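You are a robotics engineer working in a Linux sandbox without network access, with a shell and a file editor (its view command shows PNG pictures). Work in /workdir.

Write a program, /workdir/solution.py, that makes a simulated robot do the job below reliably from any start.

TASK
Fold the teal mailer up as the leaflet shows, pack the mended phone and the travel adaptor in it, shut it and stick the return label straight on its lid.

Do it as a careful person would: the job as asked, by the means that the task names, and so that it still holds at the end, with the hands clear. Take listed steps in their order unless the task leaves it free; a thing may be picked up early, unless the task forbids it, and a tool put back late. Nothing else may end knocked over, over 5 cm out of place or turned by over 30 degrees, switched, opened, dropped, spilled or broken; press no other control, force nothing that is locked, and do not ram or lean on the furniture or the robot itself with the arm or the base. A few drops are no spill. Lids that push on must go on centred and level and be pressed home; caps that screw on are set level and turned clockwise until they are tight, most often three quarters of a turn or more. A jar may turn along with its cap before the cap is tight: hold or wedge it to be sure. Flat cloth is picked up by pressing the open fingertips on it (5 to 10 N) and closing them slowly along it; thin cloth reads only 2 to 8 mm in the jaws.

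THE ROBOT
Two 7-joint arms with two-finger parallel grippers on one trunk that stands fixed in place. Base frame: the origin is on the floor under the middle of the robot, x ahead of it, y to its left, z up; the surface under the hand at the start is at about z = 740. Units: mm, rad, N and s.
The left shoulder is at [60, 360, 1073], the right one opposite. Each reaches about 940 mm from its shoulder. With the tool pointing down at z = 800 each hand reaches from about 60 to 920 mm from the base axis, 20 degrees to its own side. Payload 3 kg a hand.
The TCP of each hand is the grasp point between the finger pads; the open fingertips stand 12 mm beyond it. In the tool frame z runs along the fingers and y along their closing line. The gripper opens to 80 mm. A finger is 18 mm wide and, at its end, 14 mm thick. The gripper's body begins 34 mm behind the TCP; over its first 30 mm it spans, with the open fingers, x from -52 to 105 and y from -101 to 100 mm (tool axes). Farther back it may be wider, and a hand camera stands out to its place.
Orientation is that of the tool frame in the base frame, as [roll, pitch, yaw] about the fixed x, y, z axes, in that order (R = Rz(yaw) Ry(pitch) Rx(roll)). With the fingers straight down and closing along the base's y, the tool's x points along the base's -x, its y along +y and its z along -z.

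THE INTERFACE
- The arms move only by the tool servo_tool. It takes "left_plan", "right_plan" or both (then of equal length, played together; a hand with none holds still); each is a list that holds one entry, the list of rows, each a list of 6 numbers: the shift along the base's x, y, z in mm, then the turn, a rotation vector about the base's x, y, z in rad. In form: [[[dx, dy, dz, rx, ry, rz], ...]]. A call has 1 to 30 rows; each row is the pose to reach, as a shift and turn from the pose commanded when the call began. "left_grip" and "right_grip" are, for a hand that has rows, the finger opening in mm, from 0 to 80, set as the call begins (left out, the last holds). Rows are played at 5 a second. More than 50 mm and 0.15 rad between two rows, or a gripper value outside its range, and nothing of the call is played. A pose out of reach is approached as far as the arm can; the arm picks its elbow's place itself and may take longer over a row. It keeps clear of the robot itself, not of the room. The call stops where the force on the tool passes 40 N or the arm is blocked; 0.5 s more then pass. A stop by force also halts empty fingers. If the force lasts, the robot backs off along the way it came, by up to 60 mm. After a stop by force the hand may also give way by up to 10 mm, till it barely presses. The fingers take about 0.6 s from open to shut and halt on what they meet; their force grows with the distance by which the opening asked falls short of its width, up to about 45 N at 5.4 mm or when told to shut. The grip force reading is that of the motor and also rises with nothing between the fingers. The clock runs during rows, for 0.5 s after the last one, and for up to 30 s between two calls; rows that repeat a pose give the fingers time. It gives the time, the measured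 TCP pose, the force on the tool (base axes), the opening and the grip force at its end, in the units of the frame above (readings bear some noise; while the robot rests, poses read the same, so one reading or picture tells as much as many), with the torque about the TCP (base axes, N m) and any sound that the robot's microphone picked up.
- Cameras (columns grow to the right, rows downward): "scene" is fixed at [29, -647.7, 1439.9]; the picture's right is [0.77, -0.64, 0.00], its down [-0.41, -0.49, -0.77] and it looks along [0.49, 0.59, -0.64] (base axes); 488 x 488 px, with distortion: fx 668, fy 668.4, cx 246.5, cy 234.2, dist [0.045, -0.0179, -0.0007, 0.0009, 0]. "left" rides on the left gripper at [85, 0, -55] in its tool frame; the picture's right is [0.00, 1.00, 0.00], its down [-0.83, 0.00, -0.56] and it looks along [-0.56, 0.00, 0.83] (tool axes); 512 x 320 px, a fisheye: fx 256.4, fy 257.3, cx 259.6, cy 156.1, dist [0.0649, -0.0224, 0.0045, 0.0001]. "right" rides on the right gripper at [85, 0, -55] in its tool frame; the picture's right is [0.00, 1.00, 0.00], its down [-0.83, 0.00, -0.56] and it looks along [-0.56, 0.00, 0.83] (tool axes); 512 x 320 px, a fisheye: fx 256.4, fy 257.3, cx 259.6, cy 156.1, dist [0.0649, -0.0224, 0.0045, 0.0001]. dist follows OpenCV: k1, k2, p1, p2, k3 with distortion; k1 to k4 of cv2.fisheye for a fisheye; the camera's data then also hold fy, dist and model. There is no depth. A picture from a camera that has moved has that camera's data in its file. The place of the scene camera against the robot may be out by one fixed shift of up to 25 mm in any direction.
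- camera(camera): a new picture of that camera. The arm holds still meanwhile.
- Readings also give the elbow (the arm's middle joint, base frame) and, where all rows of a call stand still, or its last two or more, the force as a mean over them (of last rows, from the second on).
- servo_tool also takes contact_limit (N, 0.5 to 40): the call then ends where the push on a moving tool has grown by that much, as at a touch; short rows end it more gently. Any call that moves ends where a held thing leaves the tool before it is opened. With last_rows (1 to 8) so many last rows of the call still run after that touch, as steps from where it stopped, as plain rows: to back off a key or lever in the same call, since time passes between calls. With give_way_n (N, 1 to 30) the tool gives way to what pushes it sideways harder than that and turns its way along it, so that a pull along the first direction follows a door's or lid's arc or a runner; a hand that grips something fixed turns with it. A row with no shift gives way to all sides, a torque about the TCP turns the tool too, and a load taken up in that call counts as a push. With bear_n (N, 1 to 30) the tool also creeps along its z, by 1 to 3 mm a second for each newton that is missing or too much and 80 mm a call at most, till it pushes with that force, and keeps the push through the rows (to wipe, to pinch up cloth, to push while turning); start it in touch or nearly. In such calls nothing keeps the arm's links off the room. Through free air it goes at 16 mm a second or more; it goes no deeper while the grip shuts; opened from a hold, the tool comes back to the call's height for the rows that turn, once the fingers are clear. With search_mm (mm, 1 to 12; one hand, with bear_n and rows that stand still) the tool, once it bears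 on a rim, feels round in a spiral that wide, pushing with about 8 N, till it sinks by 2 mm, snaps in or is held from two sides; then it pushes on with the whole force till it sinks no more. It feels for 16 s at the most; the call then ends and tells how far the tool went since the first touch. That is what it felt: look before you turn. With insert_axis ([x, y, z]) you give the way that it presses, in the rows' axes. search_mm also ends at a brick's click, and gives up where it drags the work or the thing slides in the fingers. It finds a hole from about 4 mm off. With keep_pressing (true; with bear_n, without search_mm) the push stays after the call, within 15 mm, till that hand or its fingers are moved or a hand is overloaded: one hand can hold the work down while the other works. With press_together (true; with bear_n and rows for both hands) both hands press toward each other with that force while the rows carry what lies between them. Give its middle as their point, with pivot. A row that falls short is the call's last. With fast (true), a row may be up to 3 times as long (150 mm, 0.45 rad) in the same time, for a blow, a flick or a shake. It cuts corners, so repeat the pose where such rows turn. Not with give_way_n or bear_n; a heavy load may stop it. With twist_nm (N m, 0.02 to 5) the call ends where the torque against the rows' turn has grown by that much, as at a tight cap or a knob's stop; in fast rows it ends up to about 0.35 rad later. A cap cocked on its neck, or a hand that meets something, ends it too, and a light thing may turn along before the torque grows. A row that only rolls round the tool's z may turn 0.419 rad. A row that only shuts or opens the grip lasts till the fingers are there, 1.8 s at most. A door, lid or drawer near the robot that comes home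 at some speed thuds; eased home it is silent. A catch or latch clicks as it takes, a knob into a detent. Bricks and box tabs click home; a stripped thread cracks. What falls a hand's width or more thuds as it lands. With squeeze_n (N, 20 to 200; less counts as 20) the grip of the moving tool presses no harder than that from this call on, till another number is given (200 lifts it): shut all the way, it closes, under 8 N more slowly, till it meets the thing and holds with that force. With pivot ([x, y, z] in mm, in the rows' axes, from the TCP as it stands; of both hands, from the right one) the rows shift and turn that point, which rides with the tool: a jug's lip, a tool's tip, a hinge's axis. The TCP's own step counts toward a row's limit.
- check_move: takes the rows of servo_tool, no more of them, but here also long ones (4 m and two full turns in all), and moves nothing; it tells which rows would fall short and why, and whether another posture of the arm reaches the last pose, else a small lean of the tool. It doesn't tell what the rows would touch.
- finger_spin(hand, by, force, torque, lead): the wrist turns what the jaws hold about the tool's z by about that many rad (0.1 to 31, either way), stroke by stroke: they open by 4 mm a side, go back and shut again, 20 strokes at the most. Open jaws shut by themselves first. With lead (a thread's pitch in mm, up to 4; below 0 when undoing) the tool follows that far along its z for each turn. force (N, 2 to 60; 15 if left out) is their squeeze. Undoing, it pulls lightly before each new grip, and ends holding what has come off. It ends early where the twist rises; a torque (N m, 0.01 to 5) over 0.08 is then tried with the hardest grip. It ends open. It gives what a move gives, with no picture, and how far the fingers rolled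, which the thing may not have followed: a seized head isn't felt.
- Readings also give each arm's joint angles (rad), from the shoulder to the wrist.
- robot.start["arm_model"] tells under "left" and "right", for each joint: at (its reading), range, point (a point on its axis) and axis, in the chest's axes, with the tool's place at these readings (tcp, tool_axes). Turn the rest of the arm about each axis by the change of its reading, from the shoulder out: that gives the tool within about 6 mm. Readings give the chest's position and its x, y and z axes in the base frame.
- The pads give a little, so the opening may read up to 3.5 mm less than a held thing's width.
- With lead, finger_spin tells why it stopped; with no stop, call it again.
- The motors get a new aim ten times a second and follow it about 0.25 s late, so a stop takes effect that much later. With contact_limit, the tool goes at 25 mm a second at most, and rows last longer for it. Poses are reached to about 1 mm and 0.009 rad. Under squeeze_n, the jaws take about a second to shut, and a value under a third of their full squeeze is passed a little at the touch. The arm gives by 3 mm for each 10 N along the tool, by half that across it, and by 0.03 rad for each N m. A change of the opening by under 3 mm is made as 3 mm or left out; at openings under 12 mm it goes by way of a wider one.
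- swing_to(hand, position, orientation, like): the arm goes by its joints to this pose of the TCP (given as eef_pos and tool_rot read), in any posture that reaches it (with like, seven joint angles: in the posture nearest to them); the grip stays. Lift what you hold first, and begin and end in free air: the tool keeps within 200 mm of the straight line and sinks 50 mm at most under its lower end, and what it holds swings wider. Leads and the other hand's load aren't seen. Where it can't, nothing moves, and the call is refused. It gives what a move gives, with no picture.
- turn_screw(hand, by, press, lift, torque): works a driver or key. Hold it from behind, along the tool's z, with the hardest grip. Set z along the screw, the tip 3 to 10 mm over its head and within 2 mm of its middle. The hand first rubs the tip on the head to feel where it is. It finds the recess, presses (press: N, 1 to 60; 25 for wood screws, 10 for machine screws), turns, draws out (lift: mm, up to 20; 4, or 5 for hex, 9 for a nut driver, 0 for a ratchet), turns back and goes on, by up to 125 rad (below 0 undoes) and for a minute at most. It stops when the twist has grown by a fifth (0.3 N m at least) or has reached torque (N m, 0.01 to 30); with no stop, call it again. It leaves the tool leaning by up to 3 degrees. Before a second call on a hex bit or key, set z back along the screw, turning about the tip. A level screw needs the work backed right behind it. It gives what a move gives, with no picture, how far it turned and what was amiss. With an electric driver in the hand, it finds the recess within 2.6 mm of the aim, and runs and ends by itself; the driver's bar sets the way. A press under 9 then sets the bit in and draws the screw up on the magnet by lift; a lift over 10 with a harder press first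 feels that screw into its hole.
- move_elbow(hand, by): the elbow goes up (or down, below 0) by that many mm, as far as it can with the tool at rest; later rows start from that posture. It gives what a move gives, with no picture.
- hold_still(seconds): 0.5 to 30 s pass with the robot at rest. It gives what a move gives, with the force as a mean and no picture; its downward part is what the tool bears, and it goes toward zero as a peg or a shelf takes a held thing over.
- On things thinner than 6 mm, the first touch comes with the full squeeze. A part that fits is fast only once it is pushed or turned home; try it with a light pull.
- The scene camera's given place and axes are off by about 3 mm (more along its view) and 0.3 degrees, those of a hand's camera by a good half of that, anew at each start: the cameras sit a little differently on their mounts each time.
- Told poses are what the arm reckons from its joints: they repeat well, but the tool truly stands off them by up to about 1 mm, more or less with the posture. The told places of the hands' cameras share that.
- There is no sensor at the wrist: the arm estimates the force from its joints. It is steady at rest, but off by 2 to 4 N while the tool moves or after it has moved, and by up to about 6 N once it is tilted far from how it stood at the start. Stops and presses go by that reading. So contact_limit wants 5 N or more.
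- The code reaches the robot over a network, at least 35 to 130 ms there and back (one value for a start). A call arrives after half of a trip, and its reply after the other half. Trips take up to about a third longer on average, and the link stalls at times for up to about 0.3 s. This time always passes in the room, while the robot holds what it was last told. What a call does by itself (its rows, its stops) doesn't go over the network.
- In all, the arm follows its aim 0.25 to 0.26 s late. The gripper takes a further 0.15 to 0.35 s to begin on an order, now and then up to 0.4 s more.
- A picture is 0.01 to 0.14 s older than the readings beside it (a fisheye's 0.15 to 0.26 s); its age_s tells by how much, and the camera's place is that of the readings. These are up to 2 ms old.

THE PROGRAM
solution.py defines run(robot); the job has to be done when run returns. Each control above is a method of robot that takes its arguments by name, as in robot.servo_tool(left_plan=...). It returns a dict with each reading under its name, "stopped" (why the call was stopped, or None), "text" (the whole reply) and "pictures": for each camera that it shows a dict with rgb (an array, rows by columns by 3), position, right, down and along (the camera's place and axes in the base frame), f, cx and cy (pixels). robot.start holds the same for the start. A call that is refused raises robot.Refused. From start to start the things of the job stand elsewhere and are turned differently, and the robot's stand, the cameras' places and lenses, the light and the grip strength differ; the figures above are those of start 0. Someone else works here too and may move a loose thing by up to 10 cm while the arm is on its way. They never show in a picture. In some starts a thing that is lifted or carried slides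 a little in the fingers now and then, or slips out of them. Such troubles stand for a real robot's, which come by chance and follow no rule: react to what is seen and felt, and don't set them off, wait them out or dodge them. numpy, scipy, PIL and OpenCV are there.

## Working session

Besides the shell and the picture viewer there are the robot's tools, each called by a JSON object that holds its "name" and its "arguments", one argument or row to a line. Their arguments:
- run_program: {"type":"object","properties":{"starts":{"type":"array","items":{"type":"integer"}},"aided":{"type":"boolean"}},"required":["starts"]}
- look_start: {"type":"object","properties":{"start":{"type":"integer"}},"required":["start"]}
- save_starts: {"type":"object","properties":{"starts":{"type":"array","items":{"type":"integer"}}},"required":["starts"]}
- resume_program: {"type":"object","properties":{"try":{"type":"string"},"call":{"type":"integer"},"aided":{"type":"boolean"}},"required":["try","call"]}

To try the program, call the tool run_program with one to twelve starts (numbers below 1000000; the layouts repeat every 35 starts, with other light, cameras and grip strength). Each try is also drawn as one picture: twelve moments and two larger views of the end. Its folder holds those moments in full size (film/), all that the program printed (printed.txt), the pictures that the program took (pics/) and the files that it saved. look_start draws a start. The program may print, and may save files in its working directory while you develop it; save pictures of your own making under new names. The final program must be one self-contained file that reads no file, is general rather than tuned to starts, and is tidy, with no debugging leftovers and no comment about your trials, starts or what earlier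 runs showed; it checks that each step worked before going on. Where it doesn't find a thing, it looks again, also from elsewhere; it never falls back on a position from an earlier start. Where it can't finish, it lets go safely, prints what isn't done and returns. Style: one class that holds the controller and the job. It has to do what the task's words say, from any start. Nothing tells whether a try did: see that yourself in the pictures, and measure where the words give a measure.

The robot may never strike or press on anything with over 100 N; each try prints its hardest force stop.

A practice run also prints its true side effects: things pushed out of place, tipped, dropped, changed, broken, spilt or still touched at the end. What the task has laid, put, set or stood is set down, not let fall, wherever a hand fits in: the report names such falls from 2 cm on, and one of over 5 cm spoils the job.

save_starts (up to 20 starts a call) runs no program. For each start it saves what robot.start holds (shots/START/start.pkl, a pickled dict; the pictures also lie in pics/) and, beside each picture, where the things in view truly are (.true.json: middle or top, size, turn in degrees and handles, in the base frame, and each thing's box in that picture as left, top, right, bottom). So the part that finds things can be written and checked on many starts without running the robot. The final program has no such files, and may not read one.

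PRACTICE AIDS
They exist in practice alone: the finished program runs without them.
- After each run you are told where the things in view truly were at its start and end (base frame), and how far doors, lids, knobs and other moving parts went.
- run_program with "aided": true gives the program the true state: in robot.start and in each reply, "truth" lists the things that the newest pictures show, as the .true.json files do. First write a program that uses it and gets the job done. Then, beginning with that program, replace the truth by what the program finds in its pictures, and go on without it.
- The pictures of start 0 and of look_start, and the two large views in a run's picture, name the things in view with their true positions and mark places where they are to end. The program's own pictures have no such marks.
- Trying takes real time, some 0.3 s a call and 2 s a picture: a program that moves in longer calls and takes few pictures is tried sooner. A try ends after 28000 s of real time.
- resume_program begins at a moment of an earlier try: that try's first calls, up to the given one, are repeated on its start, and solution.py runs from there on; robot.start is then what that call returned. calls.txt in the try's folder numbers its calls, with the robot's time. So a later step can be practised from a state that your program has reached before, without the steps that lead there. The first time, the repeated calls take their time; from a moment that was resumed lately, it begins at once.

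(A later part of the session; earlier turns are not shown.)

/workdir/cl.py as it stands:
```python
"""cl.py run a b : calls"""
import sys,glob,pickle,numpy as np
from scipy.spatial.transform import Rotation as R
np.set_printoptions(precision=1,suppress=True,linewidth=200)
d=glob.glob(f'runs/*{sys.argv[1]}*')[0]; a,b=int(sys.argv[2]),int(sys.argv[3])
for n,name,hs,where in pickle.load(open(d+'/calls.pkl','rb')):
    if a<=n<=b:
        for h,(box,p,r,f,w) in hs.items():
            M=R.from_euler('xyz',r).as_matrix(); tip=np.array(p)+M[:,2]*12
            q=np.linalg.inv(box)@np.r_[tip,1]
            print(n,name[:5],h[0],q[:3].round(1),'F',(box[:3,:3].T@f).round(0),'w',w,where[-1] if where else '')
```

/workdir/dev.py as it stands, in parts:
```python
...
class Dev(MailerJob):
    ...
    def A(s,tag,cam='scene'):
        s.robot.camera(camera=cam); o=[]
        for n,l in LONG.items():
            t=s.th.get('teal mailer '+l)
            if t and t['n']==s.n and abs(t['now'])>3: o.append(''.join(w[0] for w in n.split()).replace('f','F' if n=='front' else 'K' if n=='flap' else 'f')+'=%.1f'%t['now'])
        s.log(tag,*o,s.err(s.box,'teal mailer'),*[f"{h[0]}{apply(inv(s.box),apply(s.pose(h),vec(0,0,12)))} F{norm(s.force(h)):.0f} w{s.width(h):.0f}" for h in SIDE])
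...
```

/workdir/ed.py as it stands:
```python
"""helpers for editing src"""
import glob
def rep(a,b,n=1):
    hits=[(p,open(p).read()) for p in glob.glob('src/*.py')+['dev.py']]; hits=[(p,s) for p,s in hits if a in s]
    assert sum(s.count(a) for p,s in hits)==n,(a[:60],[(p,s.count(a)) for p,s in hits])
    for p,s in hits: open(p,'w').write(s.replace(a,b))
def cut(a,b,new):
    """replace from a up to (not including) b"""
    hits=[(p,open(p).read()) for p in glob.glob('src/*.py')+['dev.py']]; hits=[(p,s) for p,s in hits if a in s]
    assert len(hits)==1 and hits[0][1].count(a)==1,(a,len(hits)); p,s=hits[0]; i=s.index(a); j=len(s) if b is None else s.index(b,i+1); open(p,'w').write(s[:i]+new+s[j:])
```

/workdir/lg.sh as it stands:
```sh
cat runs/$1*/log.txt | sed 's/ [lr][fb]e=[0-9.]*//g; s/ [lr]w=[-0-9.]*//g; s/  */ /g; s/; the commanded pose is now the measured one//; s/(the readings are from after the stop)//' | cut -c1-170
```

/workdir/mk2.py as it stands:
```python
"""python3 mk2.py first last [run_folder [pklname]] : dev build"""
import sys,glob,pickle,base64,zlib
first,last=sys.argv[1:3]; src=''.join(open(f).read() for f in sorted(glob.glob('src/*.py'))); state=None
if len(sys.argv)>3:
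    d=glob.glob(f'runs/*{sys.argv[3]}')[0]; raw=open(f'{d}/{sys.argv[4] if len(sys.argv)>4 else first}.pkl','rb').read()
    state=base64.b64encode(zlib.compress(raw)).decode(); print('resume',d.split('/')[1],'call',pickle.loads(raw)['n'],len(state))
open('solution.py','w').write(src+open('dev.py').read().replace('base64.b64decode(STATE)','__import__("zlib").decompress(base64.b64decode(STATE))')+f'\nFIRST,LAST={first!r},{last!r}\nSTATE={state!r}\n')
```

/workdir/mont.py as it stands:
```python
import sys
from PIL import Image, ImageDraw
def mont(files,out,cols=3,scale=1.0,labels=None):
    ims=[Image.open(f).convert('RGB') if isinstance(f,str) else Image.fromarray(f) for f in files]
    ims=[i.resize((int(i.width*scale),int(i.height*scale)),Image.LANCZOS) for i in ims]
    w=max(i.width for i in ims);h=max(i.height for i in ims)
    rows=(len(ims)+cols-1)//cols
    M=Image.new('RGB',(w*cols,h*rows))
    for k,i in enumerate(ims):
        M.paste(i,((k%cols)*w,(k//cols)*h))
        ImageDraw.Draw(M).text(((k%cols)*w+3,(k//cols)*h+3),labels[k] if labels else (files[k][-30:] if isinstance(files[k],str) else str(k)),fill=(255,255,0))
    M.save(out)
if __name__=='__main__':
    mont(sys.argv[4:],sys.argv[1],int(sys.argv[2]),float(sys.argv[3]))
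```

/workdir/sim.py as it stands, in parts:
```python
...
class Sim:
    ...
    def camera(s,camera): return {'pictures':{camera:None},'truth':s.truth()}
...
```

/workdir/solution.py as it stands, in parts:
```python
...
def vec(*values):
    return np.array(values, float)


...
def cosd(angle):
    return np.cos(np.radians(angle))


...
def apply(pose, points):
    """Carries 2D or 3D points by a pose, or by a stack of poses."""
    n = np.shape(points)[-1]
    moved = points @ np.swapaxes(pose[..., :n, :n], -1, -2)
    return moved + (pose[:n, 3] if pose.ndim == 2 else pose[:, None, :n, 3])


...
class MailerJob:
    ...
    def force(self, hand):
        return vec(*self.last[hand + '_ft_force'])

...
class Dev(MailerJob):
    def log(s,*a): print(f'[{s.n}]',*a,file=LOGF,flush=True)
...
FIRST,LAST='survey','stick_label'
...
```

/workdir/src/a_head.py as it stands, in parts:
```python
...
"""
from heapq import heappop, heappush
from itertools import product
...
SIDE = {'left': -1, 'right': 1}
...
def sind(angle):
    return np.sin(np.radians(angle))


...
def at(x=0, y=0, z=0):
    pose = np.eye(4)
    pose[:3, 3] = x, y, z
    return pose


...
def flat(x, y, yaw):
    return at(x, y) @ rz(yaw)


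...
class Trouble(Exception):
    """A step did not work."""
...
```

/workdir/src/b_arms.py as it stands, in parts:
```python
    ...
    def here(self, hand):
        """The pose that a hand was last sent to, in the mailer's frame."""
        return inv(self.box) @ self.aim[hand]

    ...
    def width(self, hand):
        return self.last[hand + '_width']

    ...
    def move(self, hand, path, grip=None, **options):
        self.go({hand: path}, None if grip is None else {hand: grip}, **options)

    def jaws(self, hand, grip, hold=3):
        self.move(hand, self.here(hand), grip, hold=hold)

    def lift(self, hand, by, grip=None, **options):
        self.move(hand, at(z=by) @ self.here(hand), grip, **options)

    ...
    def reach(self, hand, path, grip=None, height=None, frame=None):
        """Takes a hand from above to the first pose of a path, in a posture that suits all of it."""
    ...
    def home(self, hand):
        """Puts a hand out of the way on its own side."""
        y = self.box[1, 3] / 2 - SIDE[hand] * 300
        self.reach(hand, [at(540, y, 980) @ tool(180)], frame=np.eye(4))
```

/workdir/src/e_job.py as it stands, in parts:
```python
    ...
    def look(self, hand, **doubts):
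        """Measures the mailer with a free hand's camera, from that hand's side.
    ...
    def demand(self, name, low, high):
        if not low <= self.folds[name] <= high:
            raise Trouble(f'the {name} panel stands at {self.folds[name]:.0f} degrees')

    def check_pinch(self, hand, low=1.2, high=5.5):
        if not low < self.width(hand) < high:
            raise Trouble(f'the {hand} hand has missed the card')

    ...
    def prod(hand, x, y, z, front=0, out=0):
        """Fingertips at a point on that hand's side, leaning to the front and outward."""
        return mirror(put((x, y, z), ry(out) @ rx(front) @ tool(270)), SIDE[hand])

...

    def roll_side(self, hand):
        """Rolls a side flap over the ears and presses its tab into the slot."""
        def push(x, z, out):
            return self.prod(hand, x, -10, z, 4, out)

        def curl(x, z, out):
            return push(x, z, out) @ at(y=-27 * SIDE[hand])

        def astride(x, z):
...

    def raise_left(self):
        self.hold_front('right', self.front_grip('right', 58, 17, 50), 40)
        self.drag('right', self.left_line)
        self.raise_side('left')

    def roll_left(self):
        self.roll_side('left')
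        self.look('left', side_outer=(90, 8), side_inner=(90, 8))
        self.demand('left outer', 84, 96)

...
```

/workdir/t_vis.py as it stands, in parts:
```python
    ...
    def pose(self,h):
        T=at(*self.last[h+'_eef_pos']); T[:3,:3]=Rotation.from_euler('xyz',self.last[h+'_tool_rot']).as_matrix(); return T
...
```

```bash
cd /workdir && python3 - <<'E'
from ed import *
rep("from heapq import","from contextlib import suppress\nfrom heapq import")
cut("    def roll_side(self, hand):","    def raise_left(self):",'''    def astride(self, hand, x, z, lean=0):
        """Fingers on both sides of a side wall, leaning about its top."""
        return self.prod(hand, x + 45 * sind(lean), -10, z, 0, -lean)

    def roll_side(self, hand):
        """Rolls a side flap over the ears and down inside them."""
        def push(x, z, out):
            return self.prod(hand, x, -10, z, 4, out)

        def curl(x, z, out):
            return push(x, z, out) @ at(y=-27 * SIDE[hand])

        over = [curl(*way) for way in ((71, 93, 25), (63, 79, 25), (57, 68, 23), (52, 56, 15),
                                       (50, 42, 7))] + [self.astride(hand, 76, 28)]
        self.reach(hand, [push(225, 45, 35), push(135, 97, 22)] + over, 0)
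        self.move(hand, [push(195, 55, 35), push(165, 80, 28), push(135, 95, 22), push(112, 95, 22)],
                  step=15)
        self.jaws(hand, 40)
        self.clicked = False
        self.move(hand, over, step=6, turn_step=4)
        for opening, x in ((20, 82), (0, 85)):
            self.move(hand, self.astride(hand, x, 28), opening, step=2, hold=4)
        self.check_pinch(hand, 6, 14)

    def seat_tab(self, hand):
        """Steers a wall's tab over its slot by leaning the hand; the palm presses it home."""
        def astride(*place):
            return self.astride(hand, *place)

        for lean, deepest in ((6.5, 4), (7.5, 1), (5.5, -1), (8.5, -3), (6.5, -3)):
            self.move(hand, astride(85, 28), 14, hold=4)
            with suppress(Trouble):
                self.move(hand, [astride(84.5, 22), astride(84.5, 22, lean), astride(84.5, 12, lean)],
                          step=1.5, turn_step=2, hold=2)
                self.move(hand, [astride(83, 12), astride(83, 10)], 20, step=1.5, turn_step=2, hold=5)
                if not self.clicked:
                    self.move(hand, astride(83, deepest), step=7, hold=2)
            self.move(hand, astride(85, 28), 30 * self.clicked, step=4, hold=4)
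            if self.clicked:
                self.lift(hand, 64)
                self.folds.update({f'{hand} {name}': 90 for name in
                                   ('outer', 'top', 'inner', 'front ear', 'back ear')}, back=90)
                return
        raise Trouble(f'the {hand} tab does not click home')

    def roll_right(self):
        self.roll_side('right')
        self.lift('left', 7, hold=2)
        self.aim['left'] = self.pose('left')
        self.seat_tab('right')
        clamp = self.here('left')
        self.move('left', at(0, -3, 3) @ clamp, 58, hold=3)
        self.move('left', [at(-30, -3, 12) @ clamp, at(-60, -3, 60) @ clamp])
        self.home('left')
        self.look('right', side_outer=(90, 8), side_inner=(90, 8))
        self.demand('right outer', 84, 96)

''')
rep("        self.roll_side('left')\n","        self.roll_side('left')\n        self.seat_tab('left')\n")
E
python3 mk2.py roll_right stick_label 102_start2
```

```text
resume 102_start2 call 227 292856
```

{"name": "resume_program", "arguments": {
  "try": "102_start2",
  "call": 227,
  "aided": true
}}

```text
start 2: the program ran to its end; ended at 520 s after 54 calls; force stops 2, the hardest at 47 N; side effects: ret box front is still touched; ret box left side is still touched; ret box left inner is still touched; picture: runs/114_start2/film.png
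truly, at the start (base frame, mm): teal mailer middle [641.0, 75.0, 741.0], turned 173.0 degrees; mended phone middle [602.0, 456.0, 748.0], turned 102.0 degrees; teal mailer inside top [641.0, 71.0, 743.0], turned 173.0 degrees; travel adaptor middle [751.0, 308.0, 751.0], turned -15.0 degrees; return label middle [608.0, -263.0, 815.0], turned -122.0 degrees; teal mailer tuck flap middle [612.0, -166.0, 741.0], turned to -0.0 degrees (shut 90.0, open 0.0); label feeder middle [651.0, -290.0, 777.0], turned -122.0 degrees; teal mailer lid middle [622.0, -89.0, 741.0], turned to -0.0 degrees (shut 90.0, open 0.0); teal mailer right lid wing middle [522.0, -76.0, 741.0], turned to 0.0 degrees (shut 90.0, open 0.0); teal mailer left lid wing middle [721.0, -100.0, 741.0], turned to 0.0 degrees (shut 90.0, open 0.0); teal mailer back wall middle [631.0, -8.0, 741.0], turned to -0.0 degrees (shut 90.0, open 0.0); teal mailer right back ear middle [525.0, 7.0, 741.0], turned to 0.0 degrees (shut 90.0, open 0.0); teal mailer left back ear middle [738.0, -19.0, 741.0], turned to 0.0 degrees (shut 90.0, open 0.0); teal mailer right front ear middle [544.0, 169.0, 741.0], turned to -0.0 degrees (shut 90.0, open 0.0); teal mailer right outer wall middle [522.0, 89.0, 741.0], turned to -0.0 degrees (shut 90.0, open 0.0); teal mailer front wall middle [651.0, 157.0, 741.0], turned to 0.0 degrees (shut 90.0, open 0.0)
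truly, at the end (base frame, mm): teal mailer middle [529.0, 83.0, 742.0], turned -90.0 degrees; mended phone middle [701.0, 486.0, 748.0], turned 0.0 degrees; travel adaptor middle [808.0, 526.0, 751.0], turned 0.0 degrees; return label middle [608.0, -263.0, 815.0], turned -122.0 degrees; teal mailer left inner wall middle [529.0, 157.0, 776.0], turned to 77.2 degrees (shut 90.0, open 0.0); teal mailer left outer wall middle [529.0, 172.0, 774.0], turned to 89.2 degrees (shut 90.0, open 0.0); teal mailer left front ear middle [500.0, 168.0, 773.0], turned to 89.4 degrees (shut 90.0, open 0.0); teal mailer left wall top middle [529.0, 168.0, 806.0], turned to 87.7 degrees (shut 90.0, open 0.0); teal mailer right inner wall middle [530.0, 2.0, 775.0], turned to 97.8 degrees (shut 90.0, open 0.0); teal mailer right wall top middle [530.0, -2.0, 805.0], turned to 81.5 degrees (shut 90.0, open 0.0); teal mailer front wall middle [478.0, 83.0, 773.0], turned to 89.7 degrees (shut 90.0, open 0.0); teal mailer right outer wall middle [530.0, -6.0, 773.0], turned to 89.6 degrees (shut 90.0, open 0.0); teal mailer right back ear middle [559.0, -2.0, 772.0], turned to 89.4 degrees (shut 90.0, open 0.0); teal mailer left lid wing middle [585.0, 183.0, 855.0], turned to -4.3 degrees (shut 90.0, open 0.0); teal mailer back wall middle [582.0, 83.0, 774.0], turned to 88.5 degrees (shut 90.0, open 0.0); teal mailer lid middle [584.0, 83.0, 855.0], turned to -0.7 degrees (shut 90.0, open 0.0)
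truly, parts that move: teal mailer tuck flap turns from 90 (shut) to 0 (open) degrees: -0 at the start, -0 to 0.1 on the way, 0.1 at the end; teal mailer lid turns from 90 (shut) to 0 (open) degrees: -0 at the start, -1.3 to -0 on the way, -0.7 at the end; teal mailer right lid wing turns from 90 (shut) to 0 (open) degrees: 0 at the start, -7.3 to 0 on the way, -4.3 at the end; teal mailer left lid wing turns from 90 (shut) to 0 (open) degrees: 0 at the start, -4.3 to 0 on the way, -4.3 at the end; teal mailer back wall turns from 90 (shut) to 0 (open) degrees: -0 at the start, -0 to 92.7 on the way, 88.5 at the end; teal mailer right back ear turns from 90 (shut) to 0 (open) degrees: 0 at the start, 0 to 90.3 on the way, 89.4 at the end; teal mailer left back ear turns from 90 (shut) to 0 (open) degrees: 0 at the start, 0 to 90 on the way, 89.4 at the end; teal mailer right front ear turns from 90 (shut) to 0 (open) degrees: -0 at the start, -0 to 90.2 on the way, 89.4 at the end
TROUBLE roll_left 278 the left hand has missed the card ['roll_left:1247', 'roll_side:1206', 'check_pinch:995']
```

```bash
cd /workdir && sh lg.sh 114
```

```text
[227] == roll_right 412 0
[239] # ['stopped in row 3 (right hand): the force on the tool passed its limit at 41 N ']
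[244] # ['heard: click', 'stopped in row 3 (right hand): the force on the tool passed its limit at 47 N ']
[255] measure True 0.99 (1.8 -1.0 -0.1) -> (1.1 -0.2 -0.1) right outer=91/90 right top=90/82 right inner=90/98
[255] == raise_left 468 128
[271] measure True 0.89 (2.0 1.0 0.0) -> (2.5 -0.7 0.1) right top=90/82 right inner=90/98
[271] == roll_left 504 232
```

```bash
cd /workdir && python3 cl.py 114 232 252; python3 cl.py 114 272 280; ls runs/114_start2/pics | tail -6 | tr '\n' ' '; python3 mont.py v/m.png 3 1.2 $(ls runs/114_start2/pics/*.png | tail -3)
```

```text
232 servo r [76.4 -9.4 27.8] F [-2.  2.  2.] w 40.2 roll_side:1203
233 servo r [ 80.6 -10.   27.2] F [-7.  2. -1.] w 21.6 roll_side:1205
234 servo r [ 83.7 -10.1  27.2] F [-7.  1.  1.] w 10.2 roll_side:1205
235 servo l [-75.3 -28.9  51.3] F [3. 3. 0.] w 48.0 roll_right:1231
236 servo r [84.9 -9.1 27.7] F [-3.  0.  1.] w 14.4 seat_tab:1214
237 servo r [86.9 -8.7 21.8] F [ 1. -5. 22.] w 14.1 seat_tab:1216
238 servo r [81.5 -8.6 21.5] F [ 5. -6. 26.] w 20.1 seat_tab:1218
239 servo r [81.5 -8.1 21.5] F [ 1. -1.  6.] w 20.1 seat_tab:1220
240 servo r [ 84.6 -10.1  27.6] F [-0. -1. -0.] w 9.3 seat_tab:1221
241 servo r [ 84.4 -10.2  27.6] F [-1.  0.  1.] w 14.4 seat_tab:1214
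242 servo r [88.1 -9.7 21.9] F [ 3. -6. 24.] w 14.4 seat_tab:1216
243 servo r [82.  -9.5 21.4] F [ 7. -6. 26.] w 20.4 seat_tab:1218
244 servo r [81.5 -8.  20.4] F [-0.  0.  1.] w 20.4 seat_tab:1220
245 servo r [ 85.2 -10.7  28.8] F [-1.  1. -0.] w 30.3 seat_tab:1221
246 servo r [ 85.  -11.2  92.4] F [-0.  2. -1.] w 30.3 seat_tab:1223
247 servo l [-75.5 -31.9  54.6] F [ 1.  0. -3.] w 57.9 roll_right:1235
248 servo l [-136.4  -31.7  112.2] F [-1. -1. -4.] w 57.9 roll_right:1236
249 servo l [-135.7  -32.   208.3] F [-0.  1. -2.] w 57.9 rise:285
250 swing l [-203.9   10.1  227.8] F [ 0. -1. -1.] w 57.9 reach:363
251 servo l [-204.1    9.3  227.8] F [ 0. -1. -1.] w 57.9 reach:372
252 servo r [ 85.  -11.1 198.6] F [ 2.  1. -1.] w 30.3 rise:285
272 swing l [-225.5   -9.7  200.7] F [-1. -1. -1.] w 0.0 reach:363
273 servo l [-224.2  -10.3   44.3] F [-0. -1. -2.] w 0.0 reach:372
274 servo l [-111.   -10.3   94.4] F [-2.  1. -1.] w 0.0 roll_side:1199
275 servo l [-111.6  -10.3   94.3] F [-3.  1. -2.] w 39.6 roll_side:1201
276 servo l [-74.8 -10.4  28.4] F [ 0. -1.  2.] w 40.2 roll_side:1203
277 servo l [-80.8 -10.   28. ] F [-0.  0.  1.] w 21.9 roll_side:1205
278 servo l [-83.  -10.3  28.8] F [2. 1. 3.] w 19.2 roll_side:1205
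324_scene.json 324_scene.png 325_left.json 325_left.png 326_right.json 326_right.png 
```

```bash
cd /workdir && tail -5 runs/114_start2/calls.txt; cat > exp.py <<'E'

def experiment(s):
    h='left'; s.clicked=False
    def M(x,z,w=None,hold=3,a=0,step=1.5):
        try: s.move(h,s.astride(h,x,z,a),w,step=step,hold=hold)
        except Trouble as e: pass
        f=s.box[:3,:3].T@s.force(h)
        if w==0: s.A(f"{x} {z} w{w} g{s.last['left_grasp_force']:.0f} f{f.round()} "+'CLICK'*s.clicked,'scene')
    for k in range(3): M(85,24,26); M(85,24,0)
    for k in range(3): M(85,23,26); M(85,30,0)
Dev.experiment=experiment; Dev.STEPS=['experiment']; FIRST=LAST='experiment'
E
python3 mk2.py roll_left roll_left 114_start2 && cat exp.py >> solution.py
```

```text
277 518.0 s servo_tool
278 519.7 s servo_tool
279 519.8 s camera
280 519.8 s camera
281 519.9 s camera
resume 114_start2 call 271 292840
```

{"name": "resume_program", "arguments": {
  "try": "114_start2",
  "call": 278,
  "aided": true
}}

```text
start 2: the program ran to its end; ended at 543 s after 18 calls; force stops 2, the hardest at 47 N; side effects: ret box front is still touched; ret box left side is still touched; ret box left inner is still touched; picture: runs/115_start2/film.png
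truly, at the start (base frame, mm): teal mailer middle [641.0, 75.0, 741.0], turned 173.0 degrees; mended phone middle [602.0, 456.0, 748.0], turned 102.0 degrees; teal mailer inside top [641.0, 71.0, 743.0], turned 173.0 degrees; travel adaptor middle [751.0, 308.0, 751.0], turned -15.0 degrees; return label middle [608.0, -263.0, 815.0], turned -122.0 degrees; teal mailer tuck flap middle [612.0, -166.0, 741.0], turned to -0.0 degrees (shut 90.0, open 0.0); label feeder middle [651.0, -290.0, 777.0], turned -122.0 degrees; teal mailer lid middle [622.0, -89.0, 741.0], turned to -0.0 degrees (shut 90.0, open 0.0); teal mailer right lid wing middle [522.0, -76.0, 741.0], turned to 0.0 degrees (shut 90.0, open 0.0); teal mailer left lid wing middle [721.0, -100.0, 741.0], turned to 0.0 degrees (shut 90.0, open 0.0); teal mailer back wall middle [631.0, -8.0, 741.0], turned to -0.0 degrees (shut 90.0, open 0.0); teal mailer right back ear middle [525.0, 7.0, 741.0], turned to 0.0 degrees (shut 90.0, open 0.0); teal mailer left back ear middle [738.0, -19.0, 741.0], turned to 0.0 degrees (shut 90.0, open 0.0); teal mailer right front ear middle [544.0, 169.0, 741.0], turned to -0.0 degrees (shut 90.0, open 0.0); teal mailer right outer wall middle [522.0, 89.0, 741.0], turned to -0.0 degrees (shut 90.0, open 0.0); teal mailer front wall middle [651.0, 157.0, 741.0], turned to 0.0 degrees (shut 90.0, open 0.0)
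truly, at the end (base frame, mm): teal mailer middle [529.0, 83.0, 744.0], turned -90.0 degrees; mended phone middle [701.0, 486.0, 748.0], turned 0.0 degrees; teal mailer inside top [533.0, 83.0, 746.0], turned -90.0 degrees; travel adaptor middle [808.0, 526.0, 751.0], turned 0.0 degrees; return label middle [608.0, -263.0, 815.0], turned -122.0 degrees; teal mailer left outer wall middle [529.0, 170.0, 778.0], turned to 90.1 degrees (shut 90.0, open 0.0); teal mailer left inner wall middle [529.0, 164.0, 781.0], turned to 112.4 degrees (shut 90.0, open 0.0); teal mailer left front ear middle [500.0, 167.0, 777.0], turned to 89.6 degrees (shut 90.0, open 0.0); teal mailer left wall top middle [529.0, 166.0, 811.0], turned to 67.6 degrees (shut 90.0, open 0.0); teal mailer right front ear middle [501.0, -3.0, 772.0], turned to 89.4 degrees (shut 90.0, open 0.0); teal mailer left back ear middle [559.0, 167.0, 777.0], turned to 89.6 degrees (shut 90.0, open 0.0); teal mailer right inner wall middle [530.0, 1.0, 776.0], turned to 97.8 degrees (shut 90.0, open 0.0); teal mailer right wall top middle [530.0, -4.0, 806.0], turned to 81.5 degrees (shut 90.0, open 0.0); teal mailer front wall middle [478.0, 82.0, 775.0], turned to 89.6 degrees (shut 90.0, open 0.0); teal mailer right outer wall middle [530.0, -6.0, 774.0], turned to 89.6 degrees (shut 90.0, open 0.0); teal mailer right back ear middle [559.0, -3.0, 773.0], turned to 89.4 degrees (shut 90.0, open 0.0)
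truly, parts that move: teal mailer tuck flap turns from 90 (shut) to 0 (open) degrees: -0 at the start, -0 to 0.1 on the way, 0.1 at the end; teal mailer lid turns from 90 (shut) to 0 (open) degrees: -0 at the start, -1.3 to -0 on the way, -0.8 at the end; teal mailer right lid wing turns from 90 (shut) to 0 (open) degrees: 0 at the start, -7.3 to 0 on the way, -4.3 at the end; teal mailer left lid wing turns from 90 (shut) to 0 (open) degrees: 0 at the start, -4.3 to 0 on the way, -4.3 at the end; teal mailer back wall turns from 90 (shut) to 0 (open) degrees: -0 at the start, -0 to 92.7 on the way, 88.6 at the end; teal mailer right back ear turns from 90 (shut) to 0 (open) degrees: 0 at the start, 0 to 90.3 on the way, 89.4 at the end; teal mailer left back ear turns from 90 (shut) to 0 (open) degrees: 0 at the start, 0 to 90 on the way, 89.6 at the end; teal mailer right front ear turns from 90 (shut) to 0 (open) degrees: -0 at the start, -0 to 90.2 on the way, 89.4 at the end
DONE
```

```bash
cd /workdir && sh lg.sh 115
```

```text
[271] == experiment 520 0
[274] 85 24 w0 g23 f[-2. -1. 6.] F=89.6 lo=90.3 li=110.3 ro=89.6 rt=81.5 ri=97.8 (2.5 -1.7 0.1) l[-86.5 -9.3 25. ] F7 w9 r[ 53.6 -50.3 38.4] F2 w3
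[277] 85 24 w0 g23 f[-1. 1. -0.] F=89.6 lo=90.3 li=111.1 ro=89.6 rt=81.5 ri=97.8 (2.5 -0.7 0.1) l[-86.7 -9.3 25.2] F1 w9 r[ 53.3 -50.3 38.7] F1 w3
[280] 85 24 w0 g23 f[-2. 1. 0.] F=89.7 lo=90.2 li=111.2 ro=89.6 rt=81.5 ri=97.8 (2.5 -0.7 0.1) l[-86.6 -9.3 25.4] F2 w9 r[ 53.4 -50.3 38.6] F1 w3
[283] 85 30 w0 g23 f[-0. 0. -4.] F=89.7 lo=90.1 li=112.7 ro=89.6 rt=81.5 ri=97.8 (3.5 -1.7 0.1) l[-86.9 -9.2 28.1] F4 w9 r[ 53.7 -49.8 39.5] F3 w3
[286] 85 30 w0 g23 f[ 1. 1. -4.] F=89.7 lo=90.1 li=112.7 ro=89.6 rt=81.5 ri=97.8 (3.5 -0.7 0.1) l[-86.7 -9.6 27.9] F4 w9 r[ 53.7 -50.4 39.6] F2 w3
[289] 85 30 w0 g23 f[ 1. 1. -4.] F=89.6 lo=90.1 li=112.4 ro=89.6 rt=81.5 ri=97.8 (3.5 -0.7 0.1) l[-86.8 -9.4 27.1] F5 w9 r[ 53.5 -50.1 39.6] F1 w3
```

```bash
cd /workdir && python3 - <<'E'
from ed import *
cut("        for opening, x in ((20, 82), (0, 85)):","    def roll_right(self):",'''        self.move(hand, self.astride(hand, 82, 27), 22, step=2, hold=3)
        self.pinch_wall(hand)

    def pinch_wall(self, hand):
        """Squeezes a side wall flat. Its tab scrapes over the base, so that can take several goes."""
        for _ in range(6):
            self.move(hand, self.astride(hand, 85, 24.5), 0, step=2, hold=4)
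            if self.width(hand) < 11.5:
                break
            self.jaws(hand, 26)
        self.check_pinch(hand, 6, 14)

    def seat_tab(self, hand):
        """Steers a wall's tab over its slot by leaning the hand; the palm presses it home."""
        def press(*ways, grip=None, step=1.5):
            with suppress(Trouble):
                self.move(hand, [self.astride(hand, *way) for way in ways], grip, step=step,
                          turn_step=2, hold=3)

        for lean, deepest in ((6.5, -1), (7.5, -4), (5.5, -6), (8.5, -6), (6.5, -6)):
            press((85, 24.5), grip=14)
            press((84.5, 22), (84.5, 22, lean), (84.5, 12, lean))
            press((83, 12), (83, 10), grip=20)
            if not self.clicked:
                press((83, deepest), step=8)
                press((84, 11))
            press((85, 28), grip=22, step=4)
            if self.clicked:
                self.lift(hand, 64, 30)
                self.folds.update({f'{hand} {name}': 90 for name in
                                   ('outer', 'top', 'inner', 'front ear', 'back ear')}, back=90)
                return
            self.pinch_wall(hand)
        raise Trouble(f'the {hand} tab does not click home')

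''')
E
python3 mk2.py roll_left stick_label 114_start2
```

```text
resume 114_start2 call 271 292840
```

{"name": "resume_program", "arguments": {
  "try": "114_start2",
  "call": 271,
  "aided": true
}}

```text
start 2: the program ran to its end; ended at 600 s after 47 calls; force stops 7, the hardest at 58 N; side effects: ret box front is still touched; ret box left side is still touched; ret box left inner is still touched; picture: runs/116_start2/film.png
truly, at the start (base frame, mm): teal mailer middle [641.0, 75.0, 741.0], turned 173.0 degrees; mended phone middle [602.0, 456.0, 748.0], turned 102.0 degrees; teal mailer inside top [641.0, 71.0, 743.0], turned 173.0 degrees; travel adaptor middle [751.0, 308.0, 751.0], turned -15.0 degrees; return label middle [608.0, -263.0, 815.0], turned -122.0 degrees; teal mailer tuck flap middle [612.0, -166.0, 741.0], turned to -0.0 degrees (shut 90.0, open 0.0); label feeder middle [651.0, -290.0, 777.0], turned -122.0 degrees; teal mailer lid middle [622.0, -89.0, 741.0], turned to -0.0 degrees (shut 90.0, open 0.0); teal mailer right lid wing middle [522.0, -76.0, 741.0], turned to 0.0 degrees (shut 90.0, open 0.0); teal mailer left lid wing middle [721.0, -100.0, 741.0], turned to 0.0 degrees (shut 90.0, open 0.0); teal mailer back wall middle [631.0, -8.0, 741.0], turned to -0.0 degrees (shut 90.0, open 0.0); teal mailer right back ear middle [525.0, 7.0, 741.0], turned to 0.0 degrees (shut 90.0, open 0.0); teal mailer left back ear middle [738.0, -19.0, 741.0], turned to 0.0 degrees (shut 90.0, open 0.0); teal mailer right front ear middle [544.0, 169.0, 741.0], turned to -0.0 degrees (shut 90.0, open 0.0); teal mailer right outer wall middle [522.0, 89.0, 741.0], turned to -0.0 degrees (shut 90.0, open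 0.0); teal mailer front wall middle [651.0, 157.0, 741.0], turned to 0.0 degrees (shut 90.0, open 0.0)
truly, at the end (base frame, mm): teal mailer middle [531.0, 82.0, 742.0], turned -90.0 degrees; mended phone middle [701.0, 486.0, 748.0], turned 0.0 degrees; travel adaptor middle [808.0, 526.0, 751.0], turned 0.0 degrees; return label middle [608.0, -263.0, 815.0], turned -122.0 degrees; teal mailer left inner wall middle [531.0, 164.0, 776.0], turned to 110.9 degrees (shut 90.0, open 0.0); teal mailer left outer wall middle [531.0, 170.0, 773.0], turned to 90.3 degrees (shut 90.0, open 0.0); teal mailer left front ear middle [502.0, 167.0, 772.0], turned to 89.9 degrees (shut 90.0, open 0.0); teal mailer left wall top middle [531.0, 167.0, 806.0], turned to 69.1 degrees (shut 90.0, open 0.0); teal mailer left back ear middle [561.0, 167.0, 772.0], turned to 89.9 degrees (shut 90.0, open 0.0); teal mailer right inner wall middle [532.0, 1.0, 775.0], turned to 97.9 degrees (shut 90.0, open 0.0); teal mailer right wall top middle [532.0, -3.0, 805.0], turned to 81.4 degrees (shut 90.0, open 0.0); teal mailer front wall middle [480.0, 82.0, 773.0], turned to 89.6 degrees (shut 90.0, open 0.0); teal mailer right outer wall middle [532.0, -6.0, 773.0], turned to 89.6 degrees (shut 90.0, open 0.0); teal mailer right back ear middle [561.0, -3.0, 772.0], turned to 89.4 degrees (shut 90.0, open 0.0); teal mailer left lid wing middle [587.0, 182.0, 854.0], turned to -4.3 degrees (shut 90.0, open 0.0); teal mailer back wall middle [584.0, 82.0, 773.0], turned to 88.6 degrees (shut 90.0, open 0.0)
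truly, parts that move: teal mailer tuck flap turns from 90 (shut) to 0 (open) degrees: -0 at the start, -0 to 0.1 on the way, 0.1 at the end; teal mailer lid turns from 90 (shut) to 0 (open) degrees: -0 at the start, -1.3 to -0 on the way, -0.8 at the end; teal mailer right lid wing turns from 90 (shut) to 0 (open) degrees: 0 at the start, -7.3 to 0 on the way, -4.3 at the end; teal mailer left lid wing turns from 90 (shut) to 0 (open) degrees: 0 at the start, -4.3 to 0 on the way, -4.3 at the end; teal mailer back wall turns from 90 (shut) to 0 (open) degrees: -0 at the start, -0 to 92.7 on the way, 88.6 at the end; teal mailer right back ear turns from 90 (shut) to 0 (open) degrees: 0 at the start, 0 to 90.3 on the way, 89.4 at the end; teal mailer left back ear turns from 90 (shut) to 0 (open) degrees: 0 at the start, 0 to 90.1 on the way, 89.9 at the end; teal mailer right front ear turns from 90 (shut) to 0 (open) degrees: -0 at the start, -0 to 90.2 on the way, 89.4 at the end
TROUBLE roll_left 315 the left tab does not click home ['roll_left:1258', 'seat_tab:1237']
```

```bash
cd /workdir && sh lg.sh 116
```

```text
[271] == roll_left 504 0
[284] # ['stopped in row 2 (left hand): the force on the tool passed its limit at 51 N ']
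[291] # ['stopped in row 2 (left hand): the force on the tool passed its limit at 58 N ']
[298] # ['stopped in row 2 (left hand): the force on the tool passed its limit at 58 N ']
[305] # ['stopped in row 2 (left hand): the force on the tool passed its limit at 58 N ']
[312] # ['stopped in row 2 (left hand): the force on the tool passed its limit at 51 N ']
```

```bash
cd /workdir && python3 cl.py 116 277 301; cat > exp.py <<'E'

def experiment(s):
    h='left'; s.clicked=False
    def M(x,z,w=None,hold=3,a=0,step=1.5):
        try: s.move(h,s.astride(h,x,z,a),w,step=step,hold=hold,turn_step=2)
        except Trouble as e: pass
        f=s.box[:3,:3].T@s.force(h)
        s.robot.camera(camera='right'); t=[s.th['teal mailer left '+n] for n in('outer wall','wall top','inner wall')]; O,T,I=[q['now'] for q in t]
        s.log(f"{x} {z} a{a} w{s.width(h):.1f} g{s.last[h+'_grasp_force']:.0f} f{f.round()} {apply(inv(s.box),apply(s.pose(h),vec(0,0,12)))} {O} {T} {I} tab={88.3+63*cosd(O)+6.8*cosd(O+T)+63*cosd(O+T+I):.2f}",[s.n-q['n'] for q in t],'CLICK'*s.clicked)
    M(85,24.5); M(85,24.5,14); M(84.5,22); M(84.5,22,a=6.5); M(84.5,17,a=6.5); M(84.5,12,a=6.5); M(84.5,12,22,a=6.5); M(84.5,12,a=0); M(83,10); M(83,-1,step=8); M(84,11)
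Dev.experiment=experiment; Dev.STEPS=['experiment']; FIRST=LAST='experiment'
E
python3 mk2.py roll_left roll_left 114_start2 && cat exp.py >> solution.py
```

```text
277 servo l [-80.4  -9.8  27.6] F [ 3. -0.  2.] w 22.8 roll_side:1204
278 servo l [-83.   -9.2  27.5] F [ 6. -2.  7.] w 19.5 pinch_wall:1210
279 servo l [-82.   -9.3  28.6] F [ 1. -1.  1.] w 26.1 pinch_wall:1213
280 servo l [-84.3  -8.9  28.5] F [-5.  0.  2.] w 9.3 pinch_wall:1210
281 servo l [-83.   -9.5  28.2] F [-3. -0.  0.] w 15.0 press:1220
282 servo l [-87.9  -8.7  22.5] F [-2. -7. 23.] w 14.7 press:1220
283 servo l [-82.4  -8.3  22.1] F [-4. -8. 30.] w 19.5 press:1220
284 servo l [-81.3  -7.5  22.3] F [3. 1. 3.] w 19.8 press:1220
285 servo l [-81.9  -7.7  20.9] F [ 4. -2. 28.] w 19.5 press:1220
286 servo l [-85.6 -10.2  27.7] F [ 3.  0. -1.] w 22.8 press:1220
287 servo l [-86.   -9.6  26.6] F [-1.  1.  3.] w 9.3 pinch_wall:1210
288 servo l [-86.   -9.7  26.7] F [ 3. -1. -1.] w 14.7 press:1220
289 servo l [-87.9  -9.8  22. ] F [ 5. -8. 23.] w 15.9 press:1220
290 servo l [-82.7  -9.2  22.1] F [  1. -10.  30.] w 21.9 press:1220
291 servo l [-82.5  -8.1  21.9] F [1. 1. 2.] w 20.4 press:1220
292 servo l [-82.2  -8.1  20.6] F [-0. -3. 24.] w 21.0 press:1220
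293 servo l [-84.8 -10.1  27.5] F [ 1.  1. -1.] w 23.1 press:1220
294 servo l [-86.5  -9.3  26.3] F [-5.  1.  3.] w 9.3 pinch_wall:1210
295 servo l [-85.7  -9.8  24.2] F [-2.  1. -1.] w 15.0 press:1220
296 servo l [-87.3  -9.4  22. ] F [-4. -6. 24.] w 15.6 press:1220
297 servo l [-82.6  -9.   21.8] F [-6. -9. 28.] w 20.7 press:1220
298 servo l [-82.5  -7.8  22.1] F [-2. -0.  1.] w 19.8 press:1220
299 servo l [-82.9  -7.9  21.8] F [-2. -3. 26.] w 19.8 press:1220
300 servo l [-85.5 -10.2  27.2] F [-1. -0. -1.] w 22.8 press:1220
301 servo l [-87.   -9.6  26.9] F [-6. -2.  8.] w 9.3 pinch_wall:1210
resume 114_start2 call 271 292840
```

{"name": "resume_program", "arguments": {
  "try": "116_start2",
  "call": 280,
  "aided": true
}}

```text
start 2: the program ran to its end; ended at 546 s after 22 calls; force stops 1, the hardest at 59 N; side effects: ret box front is still touched; ret box left roll is still touched; picture: runs/117_start2/film.png
truly, at the start (base frame, mm): teal mailer middle [641.0, 75.0, 741.0], turned 173.0 degrees; mended phone middle [602.0, 456.0, 748.0], turned 102.0 degrees; teal mailer inside top [641.0, 71.0, 743.0], turned 173.0 degrees; travel adaptor middle [751.0, 308.0, 751.0], turned -15.0 degrees; return label middle [608.0, -263.0, 815.0], turned -122.0 degrees; teal mailer tuck flap middle [612.0, -166.0, 741.0], turned to -0.0 degrees (shut 90.0, open 0.0); label feeder middle [651.0, -290.0, 777.0], turned -122.0 degrees; teal mailer lid middle [622.0, -89.0, 741.0], turned to -0.0 degrees (shut 90.0, open 0.0); teal mailer right lid wing middle [522.0, -76.0, 741.0], turned to 0.0 degrees (shut 90.0, open 0.0); teal mailer left lid wing middle [721.0, -100.0, 741.0], turned to 0.0 degrees (shut 90.0, open 0.0); teal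 mailer back wall middle [631.0, -8.0, 741.0], turned to -0.0 degrees (shut 90.0, open 0.0); teal mailer right back ear middle [525.0, 7.0, 741.0], turned to 0.0 degrees (shut 90.0, open 0.0); teal mailer left back ear middle [738.0, -19.0, 741.0], turned to 0.0 degrees (shut 90.0, open 0.0); teal mailer right front ear middle [544.0, 169.0, 741.0], turned to -0.0 degrees (shut 90.0, open 0.0); teal mailer right outer wall middle [522.0, 89.0, 741.0], turned to -0.0 degrees (shut 90.0, open 0.0); teal mailer front wall middle [651.0, 157.0, 741.0], turned to 0.0 degrees (shut 90.0, open 0.0)
truly, at the end (base frame, mm): teal mailer middle [529.0, 82.0, 742.0], turned -90.0 degrees; mended phone middle [701.0, 486.0, 748.0], turned 0.0 degrees; teal mailer inside top [533.0, 82.0, 743.0], turned -90.0 degrees; travel adaptor middle [808.0, 526.0, 751.0], turned 0.0 degrees; return label middle [608.0, -263.0, 815.0], turned -122.0 degrees; teal mailer left inner wall middle [529.0, 163.0, 773.0], turned to 85.1 degrees (shut 90.0, open 0.0); teal mailer left outer wall middle [529.0, 171.0, 773.0], turned to 89.5 degrees (shut 90.0, open 0.0); teal mailer left front ear middle [500.0, 167.0, 772.0], turned to 89.4 degrees (shut 90.0, open 0.0); teal mailer left wall top middle [529.0, 167.0, 804.0], turned to 94.2 degrees (shut 90.0, open 0.0); teal mailer left back ear middle [558.0, 167.0, 772.0], turned to 89.4 degrees (shut 90.0, open 0.0); teal mailer right inner wall middle [529.0, 1.0, 775.0], turned to 97.8 degrees (shut 90.0, open 0.0); teal mailer right wall top middle [529.0, -3.0, 806.0], turned to 81.5 degrees (shut 90.0, open 0.0); teal mailer front wall middle [477.0, 82.0, 773.0], turned to 89.9 degrees (shut 90.0, open 0.0); teal mailer right outer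 wall middle [529.0, -6.0, 774.0], turned to 89.6 degrees (shut 90.0, open 0.0); teal mailer back wall middle [581.0, 82.0, 773.0], turned to 89.4 degrees (shut 90.0, open 0.0); teal mailer left lid wing middle [584.0, 183.0, 854.0], turned to -4.3 degrees (shut 90.0, open 0.0)
truly, parts that move: teal mailer tuck flap turns from 90 (shut) to 0 (open) degrees: -0 at the start, -0 to 0.1 on the way, 0.1 at the end; teal mailer lid turns from 90 (shut) to 0 (open) degrees: -0 at the start, -0.8 to -0 on the way, -0.7 at the end; teal mailer right lid wing turns from 90 (shut) to 0 (open) degrees: 0 at the start, -4.3 to 0 on the way, -4.3 at the end; teal mailer left lid wing turns from 90 (shut) to 0 (open) degrees: 0 at the start, -4.3 to 0 on the way, -4.3 at the end; teal mailer back wall turns from 90 (shut) to 0 (open) degrees: -0 at the start, -0 to 89.4 on the way, 89.4 at the end; teal mailer right back ear turns from 90 (shut) to 0 (open) degrees: 0 at the start, 0 to 0 on the way, 0 at the end; teal mailer left back ear turns from 90 (shut) to 0 (open) degrees: 0 at the start, 0 to 90 on the way, 89.4 at the end; teal mailer right front ear turns from 90 (shut) to 0 (open) degrees: -0 at the start, -0 to -0 on the way, -0 at the end
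DONE
```

```bash
cd /workdir && sh lg.sh 117; python3 mont.py v/m.png 2 1.5 $(ls runs/117_start2/pics/*.png | tail -6 | head -1) runs/117_start2/film/$(ls runs/117_start2/film | tail -1)
```

```text
[271] == experiment 524 0
[273] 85 24.5 a0 w9.3 g23 f[-1. -3. 20.] [-84.8 -8.9 28.2] 90.3 76.6 103.7 tab=82.01 [0, 0, 0] 
[275] 85 24.5 a0 w14.4 g0 f[-1. 0. 1.] [-85.8 -9. 28. ] 89.7 77.9 101.3 tab=80.78 [0, 0, 0] 
[276] # ['heard: click']
[277] 84.5 22 a0 w14.4 g0 f[0. 1. 5.] [-85. -9.9 20.3] 89.8 89.1 90.3 tab=80.84 [0, 0, 0] CLICK
[279] 84.5 22 a6.5 w15.0 g1 f[2. 1. 4.] [-88.8 -10.3 20.4] 90.3 90.3 90.1 tab=81.94 [0, 0, 0] CLICK
[281] 84.5 17 a6.5 w14.7 g1 f[ 0. -3. 17.] [-88.7 -9.7 20. ] 90.3 94.2 86.2 tab=81.96 [0, 0, 0] CLICK
[283] 84.5 12 a6.5 w14.4 g0 f[-3. -9. 30.] [-88.3 -9.4 19.9] 90.4 94.5 85.9 tab=81.96 [0, 0, 0] CLICK
[285] 84.5 12 a6.5 w21.6 g0 f[ 2. 1. -0.] [-88.1 -9.3 20.1] 89.6 93.6 85.7 tab=80.74 [0, 0, 0] CLICK
[287] 84.5 12 a0 w21.6 g0 f[-1. -3. 26.] [-83.3 -9.2 19.7] 89.6 94.8 84.5 tab=80.75 [0, 0, 0] CLICK
[289] 83 10 a0 w21.6 g0 f[-3. -4. 31.] [-82.2 -8.8 19.7] 90.4 94.3 85.0 tab=80.75 [0, 0, 0] CLICK
[290] # ['stopped in row 2 (left hand): the force on the tool passed its limit at 59 N ']
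[291] 83 -1 a0 w21.6 g0 f[1. 1. 2.] [-82. -7.7 19.8] 89.5 94.2 85.1 tab=80.74 [0, 0, 0] CLICK
[293] 84 11 a0 w21.6 g0 f[ 3. -0. 21.] [-82. -7.8 19.8] 89.5 94.2 85.1 tab=80.74 [0, 0, 0] CLICK
```

```bash
cd /workdir && python3 - <<'E'
from ed import *
cut("        self.move(hand, self.astride(hand, 82, 27), 22, step=2, hold=3)","    def roll_right(self):",'''        self.move(hand, self.astride(hand, 82, 27), 24, step=2, hold=3)
        self.pinch_wall(hand)

    def pinch_wall(self, hand):
        """Squeezes a side wall flat. Its tab scrapes over the base, so that can take several goes."""
        for _ in range(6):
            self.move(hand, self.astride(hand, 84.5, 23), step=2, hold=1)
            self.jaws(hand, 0, 4)
            if self.width(hand) < 11.5:
                break
            self.jaws(hand, 26)
        self.check_pinch(hand, 6, 14)

    def seat_tab(self, hand):
        """Presses a wall's tab home with the palm.

        The tab is held over its slot by pinching the wall, or else by leaning the open fingers.
        """
        def press(*ways, grip=None, step=1.5):
            with suppress(Trouble):
                self.move(hand, [self.astride(hand, *way) for way in ways], grip, step=step,
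                          turn_step=2, hold=3)

        for lean, deepest in ((0, -1), (6.5, -4), (0, -6), (7.5, -6), (0, -6), (8.5, -6)):
            press((84.5, 23), grip=14)
            press((84.5, 14))
            if not self.clicked:
                press((84.5, 22.5), (84.5, 22.5, lean), step=3)
                if not lean:
                    self.pinch_wall(hand)
                press((84.5, 11, lean))
            press((83.5, 12), (83.5, 10), grip=18)
            if not self.clicked:
                press((83.5, deepest), step=8)
                press((84, 11))
            press((85, 25), grip=22, step=4)
            if self.clicked:
                self.lift(hand, 67, 30)
                self.folds.update({f'{hand} {name}': 90 for name in
                                   ('outer', 'top', 'inner', 'front ear', 'back ear')}, back=90)
                return
            self.pinch_wall(hand)
        raise Trouble(f'the {hand} tab does not click home')

''')
E
python3 mk2.py roll_right stick_label 102_start2
```

```text
resume 102_start2 call 227 292856
```

{"name": "resume_program", "arguments": {
  "try": "102_start2",
  "call": 227,
  "aided": true
}}

```text
start 2: the program ran to its end; ended at 936 s after 299 calls; force stops 2, the hardest at 58 N; side effects: none; picture: runs/118_start2/film.png
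truly, at the start (base frame, mm): teal mailer middle [641.0, 75.0, 741.0], turned 173.0 degrees; mended phone middle [602.0, 456.0, 748.0], turned 102.0 degrees; teal mailer inside top [641.0, 71.0, 743.0], turned 173.0 degrees; travel adaptor middle [751.0, 308.0, 751.0], turned -15.0 degrees; return label middle [608.0, -263.0, 815.0], turned -122.0 degrees; teal mailer tuck flap middle [612.0, -166.0, 741.0], turned to -0.0 degrees (shut 90.0, open 0.0); label feeder middle [651.0, -290.0, 777.0], turned -122.0 degrees; teal mailer lid middle [622.0, -89.0, 741.0], turned to -0.0 degrees (shut 90.0, open 0.0); teal mailer right lid wing middle [522.0, -76.0, 741.0], turned to 0.0 degrees (shut 90.0, open 0.0); teal mailer left lid wing middle [721.0, -100.0, 741.0], turned to 0.0 degrees (shut 90.0, open 0.0); teal mailer back wall middle [631.0, -8.0, 741.0], turned to -0.0 degrees (shut 90.0, open 0.0); teal mailer right back ear middle [525.0, 7.0, 741.0], turned to 0.0 degrees (shut 90.0, open 0.0); teal mailer left back ear middle [738.0, -19.0, 741.0], turned to 0.0 degrees (shut 90.0, open 0.0); teal mailer right front ear middle [544.0, 169.0, 741.0], turned to -0.0 degrees (shut 90.0, open 0.0); teal mailer right outer wall middle [522.0, 89.0, 741.0], turned to -0.0 degrees (shut 90.0, open 0.0); teal mailer front wall middle [651.0, 157.0, 741.0], turned to 0.0 degrees (shut 90.0, open 0.0)
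truly, at the end (base frame, mm): return label middle [528.0, 57.0, 804.0], turned -91.0 degrees; teal mailer left wall top middle [531.0, 161.0, 804.0], turned to 91.9 degrees (shut 90.0, open 0.0); teal mailer left lid wing middle [532.0, 153.0, 779.0], turned to 90.4 degrees (shut 90.0, open 0.0); teal mailer left outer wall middle [531.0, 165.0, 773.0], turned to 89.6 degrees (shut 90.0, open 0.0); teal mailer left inner wall middle [531.0, 158.0, 774.0], turned to 87.5 degrees (shut 90.0, open 0.0); teal mailer left front ear middle [502.0, 162.0, 772.0], turned to 89.4 degrees (shut 90.0, open 0.0); teal mailer lid middle [529.0, 76.0, 802.0], turned to 91.5 degrees (shut 90.0, open 0.0); label feeder middle [651.0, -290.0, 777.0], turned -122.0 degrees; teal mailer back wall middle [579.0, 75.0, 773.0], turned to 91.2 degrees (shut 90.0, open 0.0); teal mailer tuck flap middle [480.0, 78.0, 772.0], turned to 88.1 degrees (shut 90.0, open 0.0); teal mailer front wall middle [477.0, 78.0, 773.0], turned to 89.2 degrees (shut 90.0, open 0.0); teal mailer right wall top middle [526.0, -9.0, 804.0], turned to 92.2 degrees (shut 90.0, open 0.0); teal mailer right lid wing middle [528.0, 0.0, 779.0], turned to 90.8 degrees (shut 90.0, open 0.0); teal mailer right inner wall middle [526.0, -5.0, 774.0], turned to 87.1 degrees (shut 90.0, open 0.0); teal mailer right outer wall middle [526.0, -12.0, 773.0], turned to 89.6 degrees (shut 90.0, open 0.0); laptop disk middle [568.0, -525.0, 797.0], turned 0.0 degrees
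truly, parts that move: teal mailer tuck flap turns from 90 (shut) to 0 (open) degrees: -0 at the start, -0 to 126 on the way, 88.1 at the end; teal mailer lid turns from 90 (shut) to 0 (open) degrees: -0 at the start, -66.2 to 91.5 on the way, 91.5 at the end; teal mailer right lid wing turns from 90 (shut) to 0 (open) degrees: 0 at the start, -7 to 172 on the way, 90.8 at the end; teal mailer left lid wing turns from 90 (shut) to 0 (open) degrees: 0 at the start, -4.3 to 172 on the way, 90.4 at the end; teal mailer back wall turns from 90 (shut) to 0 (open) degrees: -0 at the start, -0 to 92.7 on the way, 91.2 at the end; teal mailer right back ear turns from 90 (shut) to 0 (open) degrees: 0 at the start, 0 to 90.4 on the way, 89.5 at the end; teal mailer left back ear turns from 90 (shut) to 0 (open) degrees: 0 at the start, 0 to 90.1 on the way, 89.5 at the end; teal mailer right front ear turns from 90 (shut) to 0 (open) degrees: -0 at the start, -0 to 90.3 on the way, 89.4 at the end
TROUBLE stick_label 523 the label does not lie straight on the lid ['stick_label:1527']
```

```bash
cd /workdir && sh lg.sh 118
```

```text
[227] == roll_right 412 0
[244] # ['stopped in row 3 (right hand): the force on the tool passed its limit at 55 N ']
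[254] # ['heard: click', 'stopped in row 3 (right hand): the force on the tool passed its limit at 58 N ']
[266] measure True 0.96 (-0.2 -2.0 0.9) -> (1.1 -0.5 0.3) right outer=91/90 right inner=90/86
[266] == raise_left 486 160
[282] measure True 0.56 (4.0 -1.0 0.0) -> (5.7 -2.3 -0.9)
[282] == roll_left 521 247
[299] # ['heard: click']
[306] measure True 0.89 (1.7 -1.3 -0.9) -> (2.0 -0.6 -0.0)
[306] == open_lid 565 370
[315] measure True 0.87 (2.0 -0.6 -0.0) -> (1.5 0.8 0.8)
[315] == pack_phone 582 410
[319] phone 0.95 (-0.4 -1.2 -0.1) [700.5 486. ]
[321] phone 0.93 (0.0 -0.7 0.0) [700.6 484.8]
[332] measure True 0.92 (1.5 0.8 0.8) -> (1.7 -0.3 0.3)
[335] phone 0.53 (-3.9 3.2 1.1) [530. 87.]
[335] == pack_adaptor 610 501
[340] adaptor 0.89 (-1.2 -0.8 0.3) [805.7 525.5]
[342] adaptor 0.74 (-2.3 -1.3 0.2) [806.8 525.2]
[353] measure True 0.80 (1.7 -0.3 0.3) -> (1.5 -0.2 0.3)
[356] adaptor 0.76 (1.4 -2.7 -0.0) [536. 111.]
[356] == left_wing 640 600
[372] == right_wing 676 710
[383] measure True 0.92 (1.5 -0.2 0.3) -> (1.7 -0.8 0.1) lid=-23/-22
[395] == hold_side 719 802
[406] measure True 0.90 (1.6 -6.9 -0.9) -> (1.5 -1.6 -0.5) lid=-22/-21
[416] == fold_flap 755 872
[428] == shut_lid 784 953
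[434] # ['stopped in row 4 (right hand): the held thing left the tool']
[454] measure True 0.95 (-1.7 6.4 2.5) -> (1.4 -0.5 0.3) lid=90/92
[454] == take_label 832 1049
[457] label 0.98 (1.0 0.6 -0.2) [ 608. -264.]
[461] label 0.96 (1.3 -0.0 -0.7) [ 607.9 -264.2]
[469] == stick_label 858 1084
[477] label offset 0.70 [-0.6 -1. ] 0.0 (0.8 -1.0 -0.7)
[522] measure True 0.99 (0.4 -0.5 0.3) -> (1.7 -0.8 0.4) lid=89/92
[523] label 0.00 none [527.6 54.3]
```

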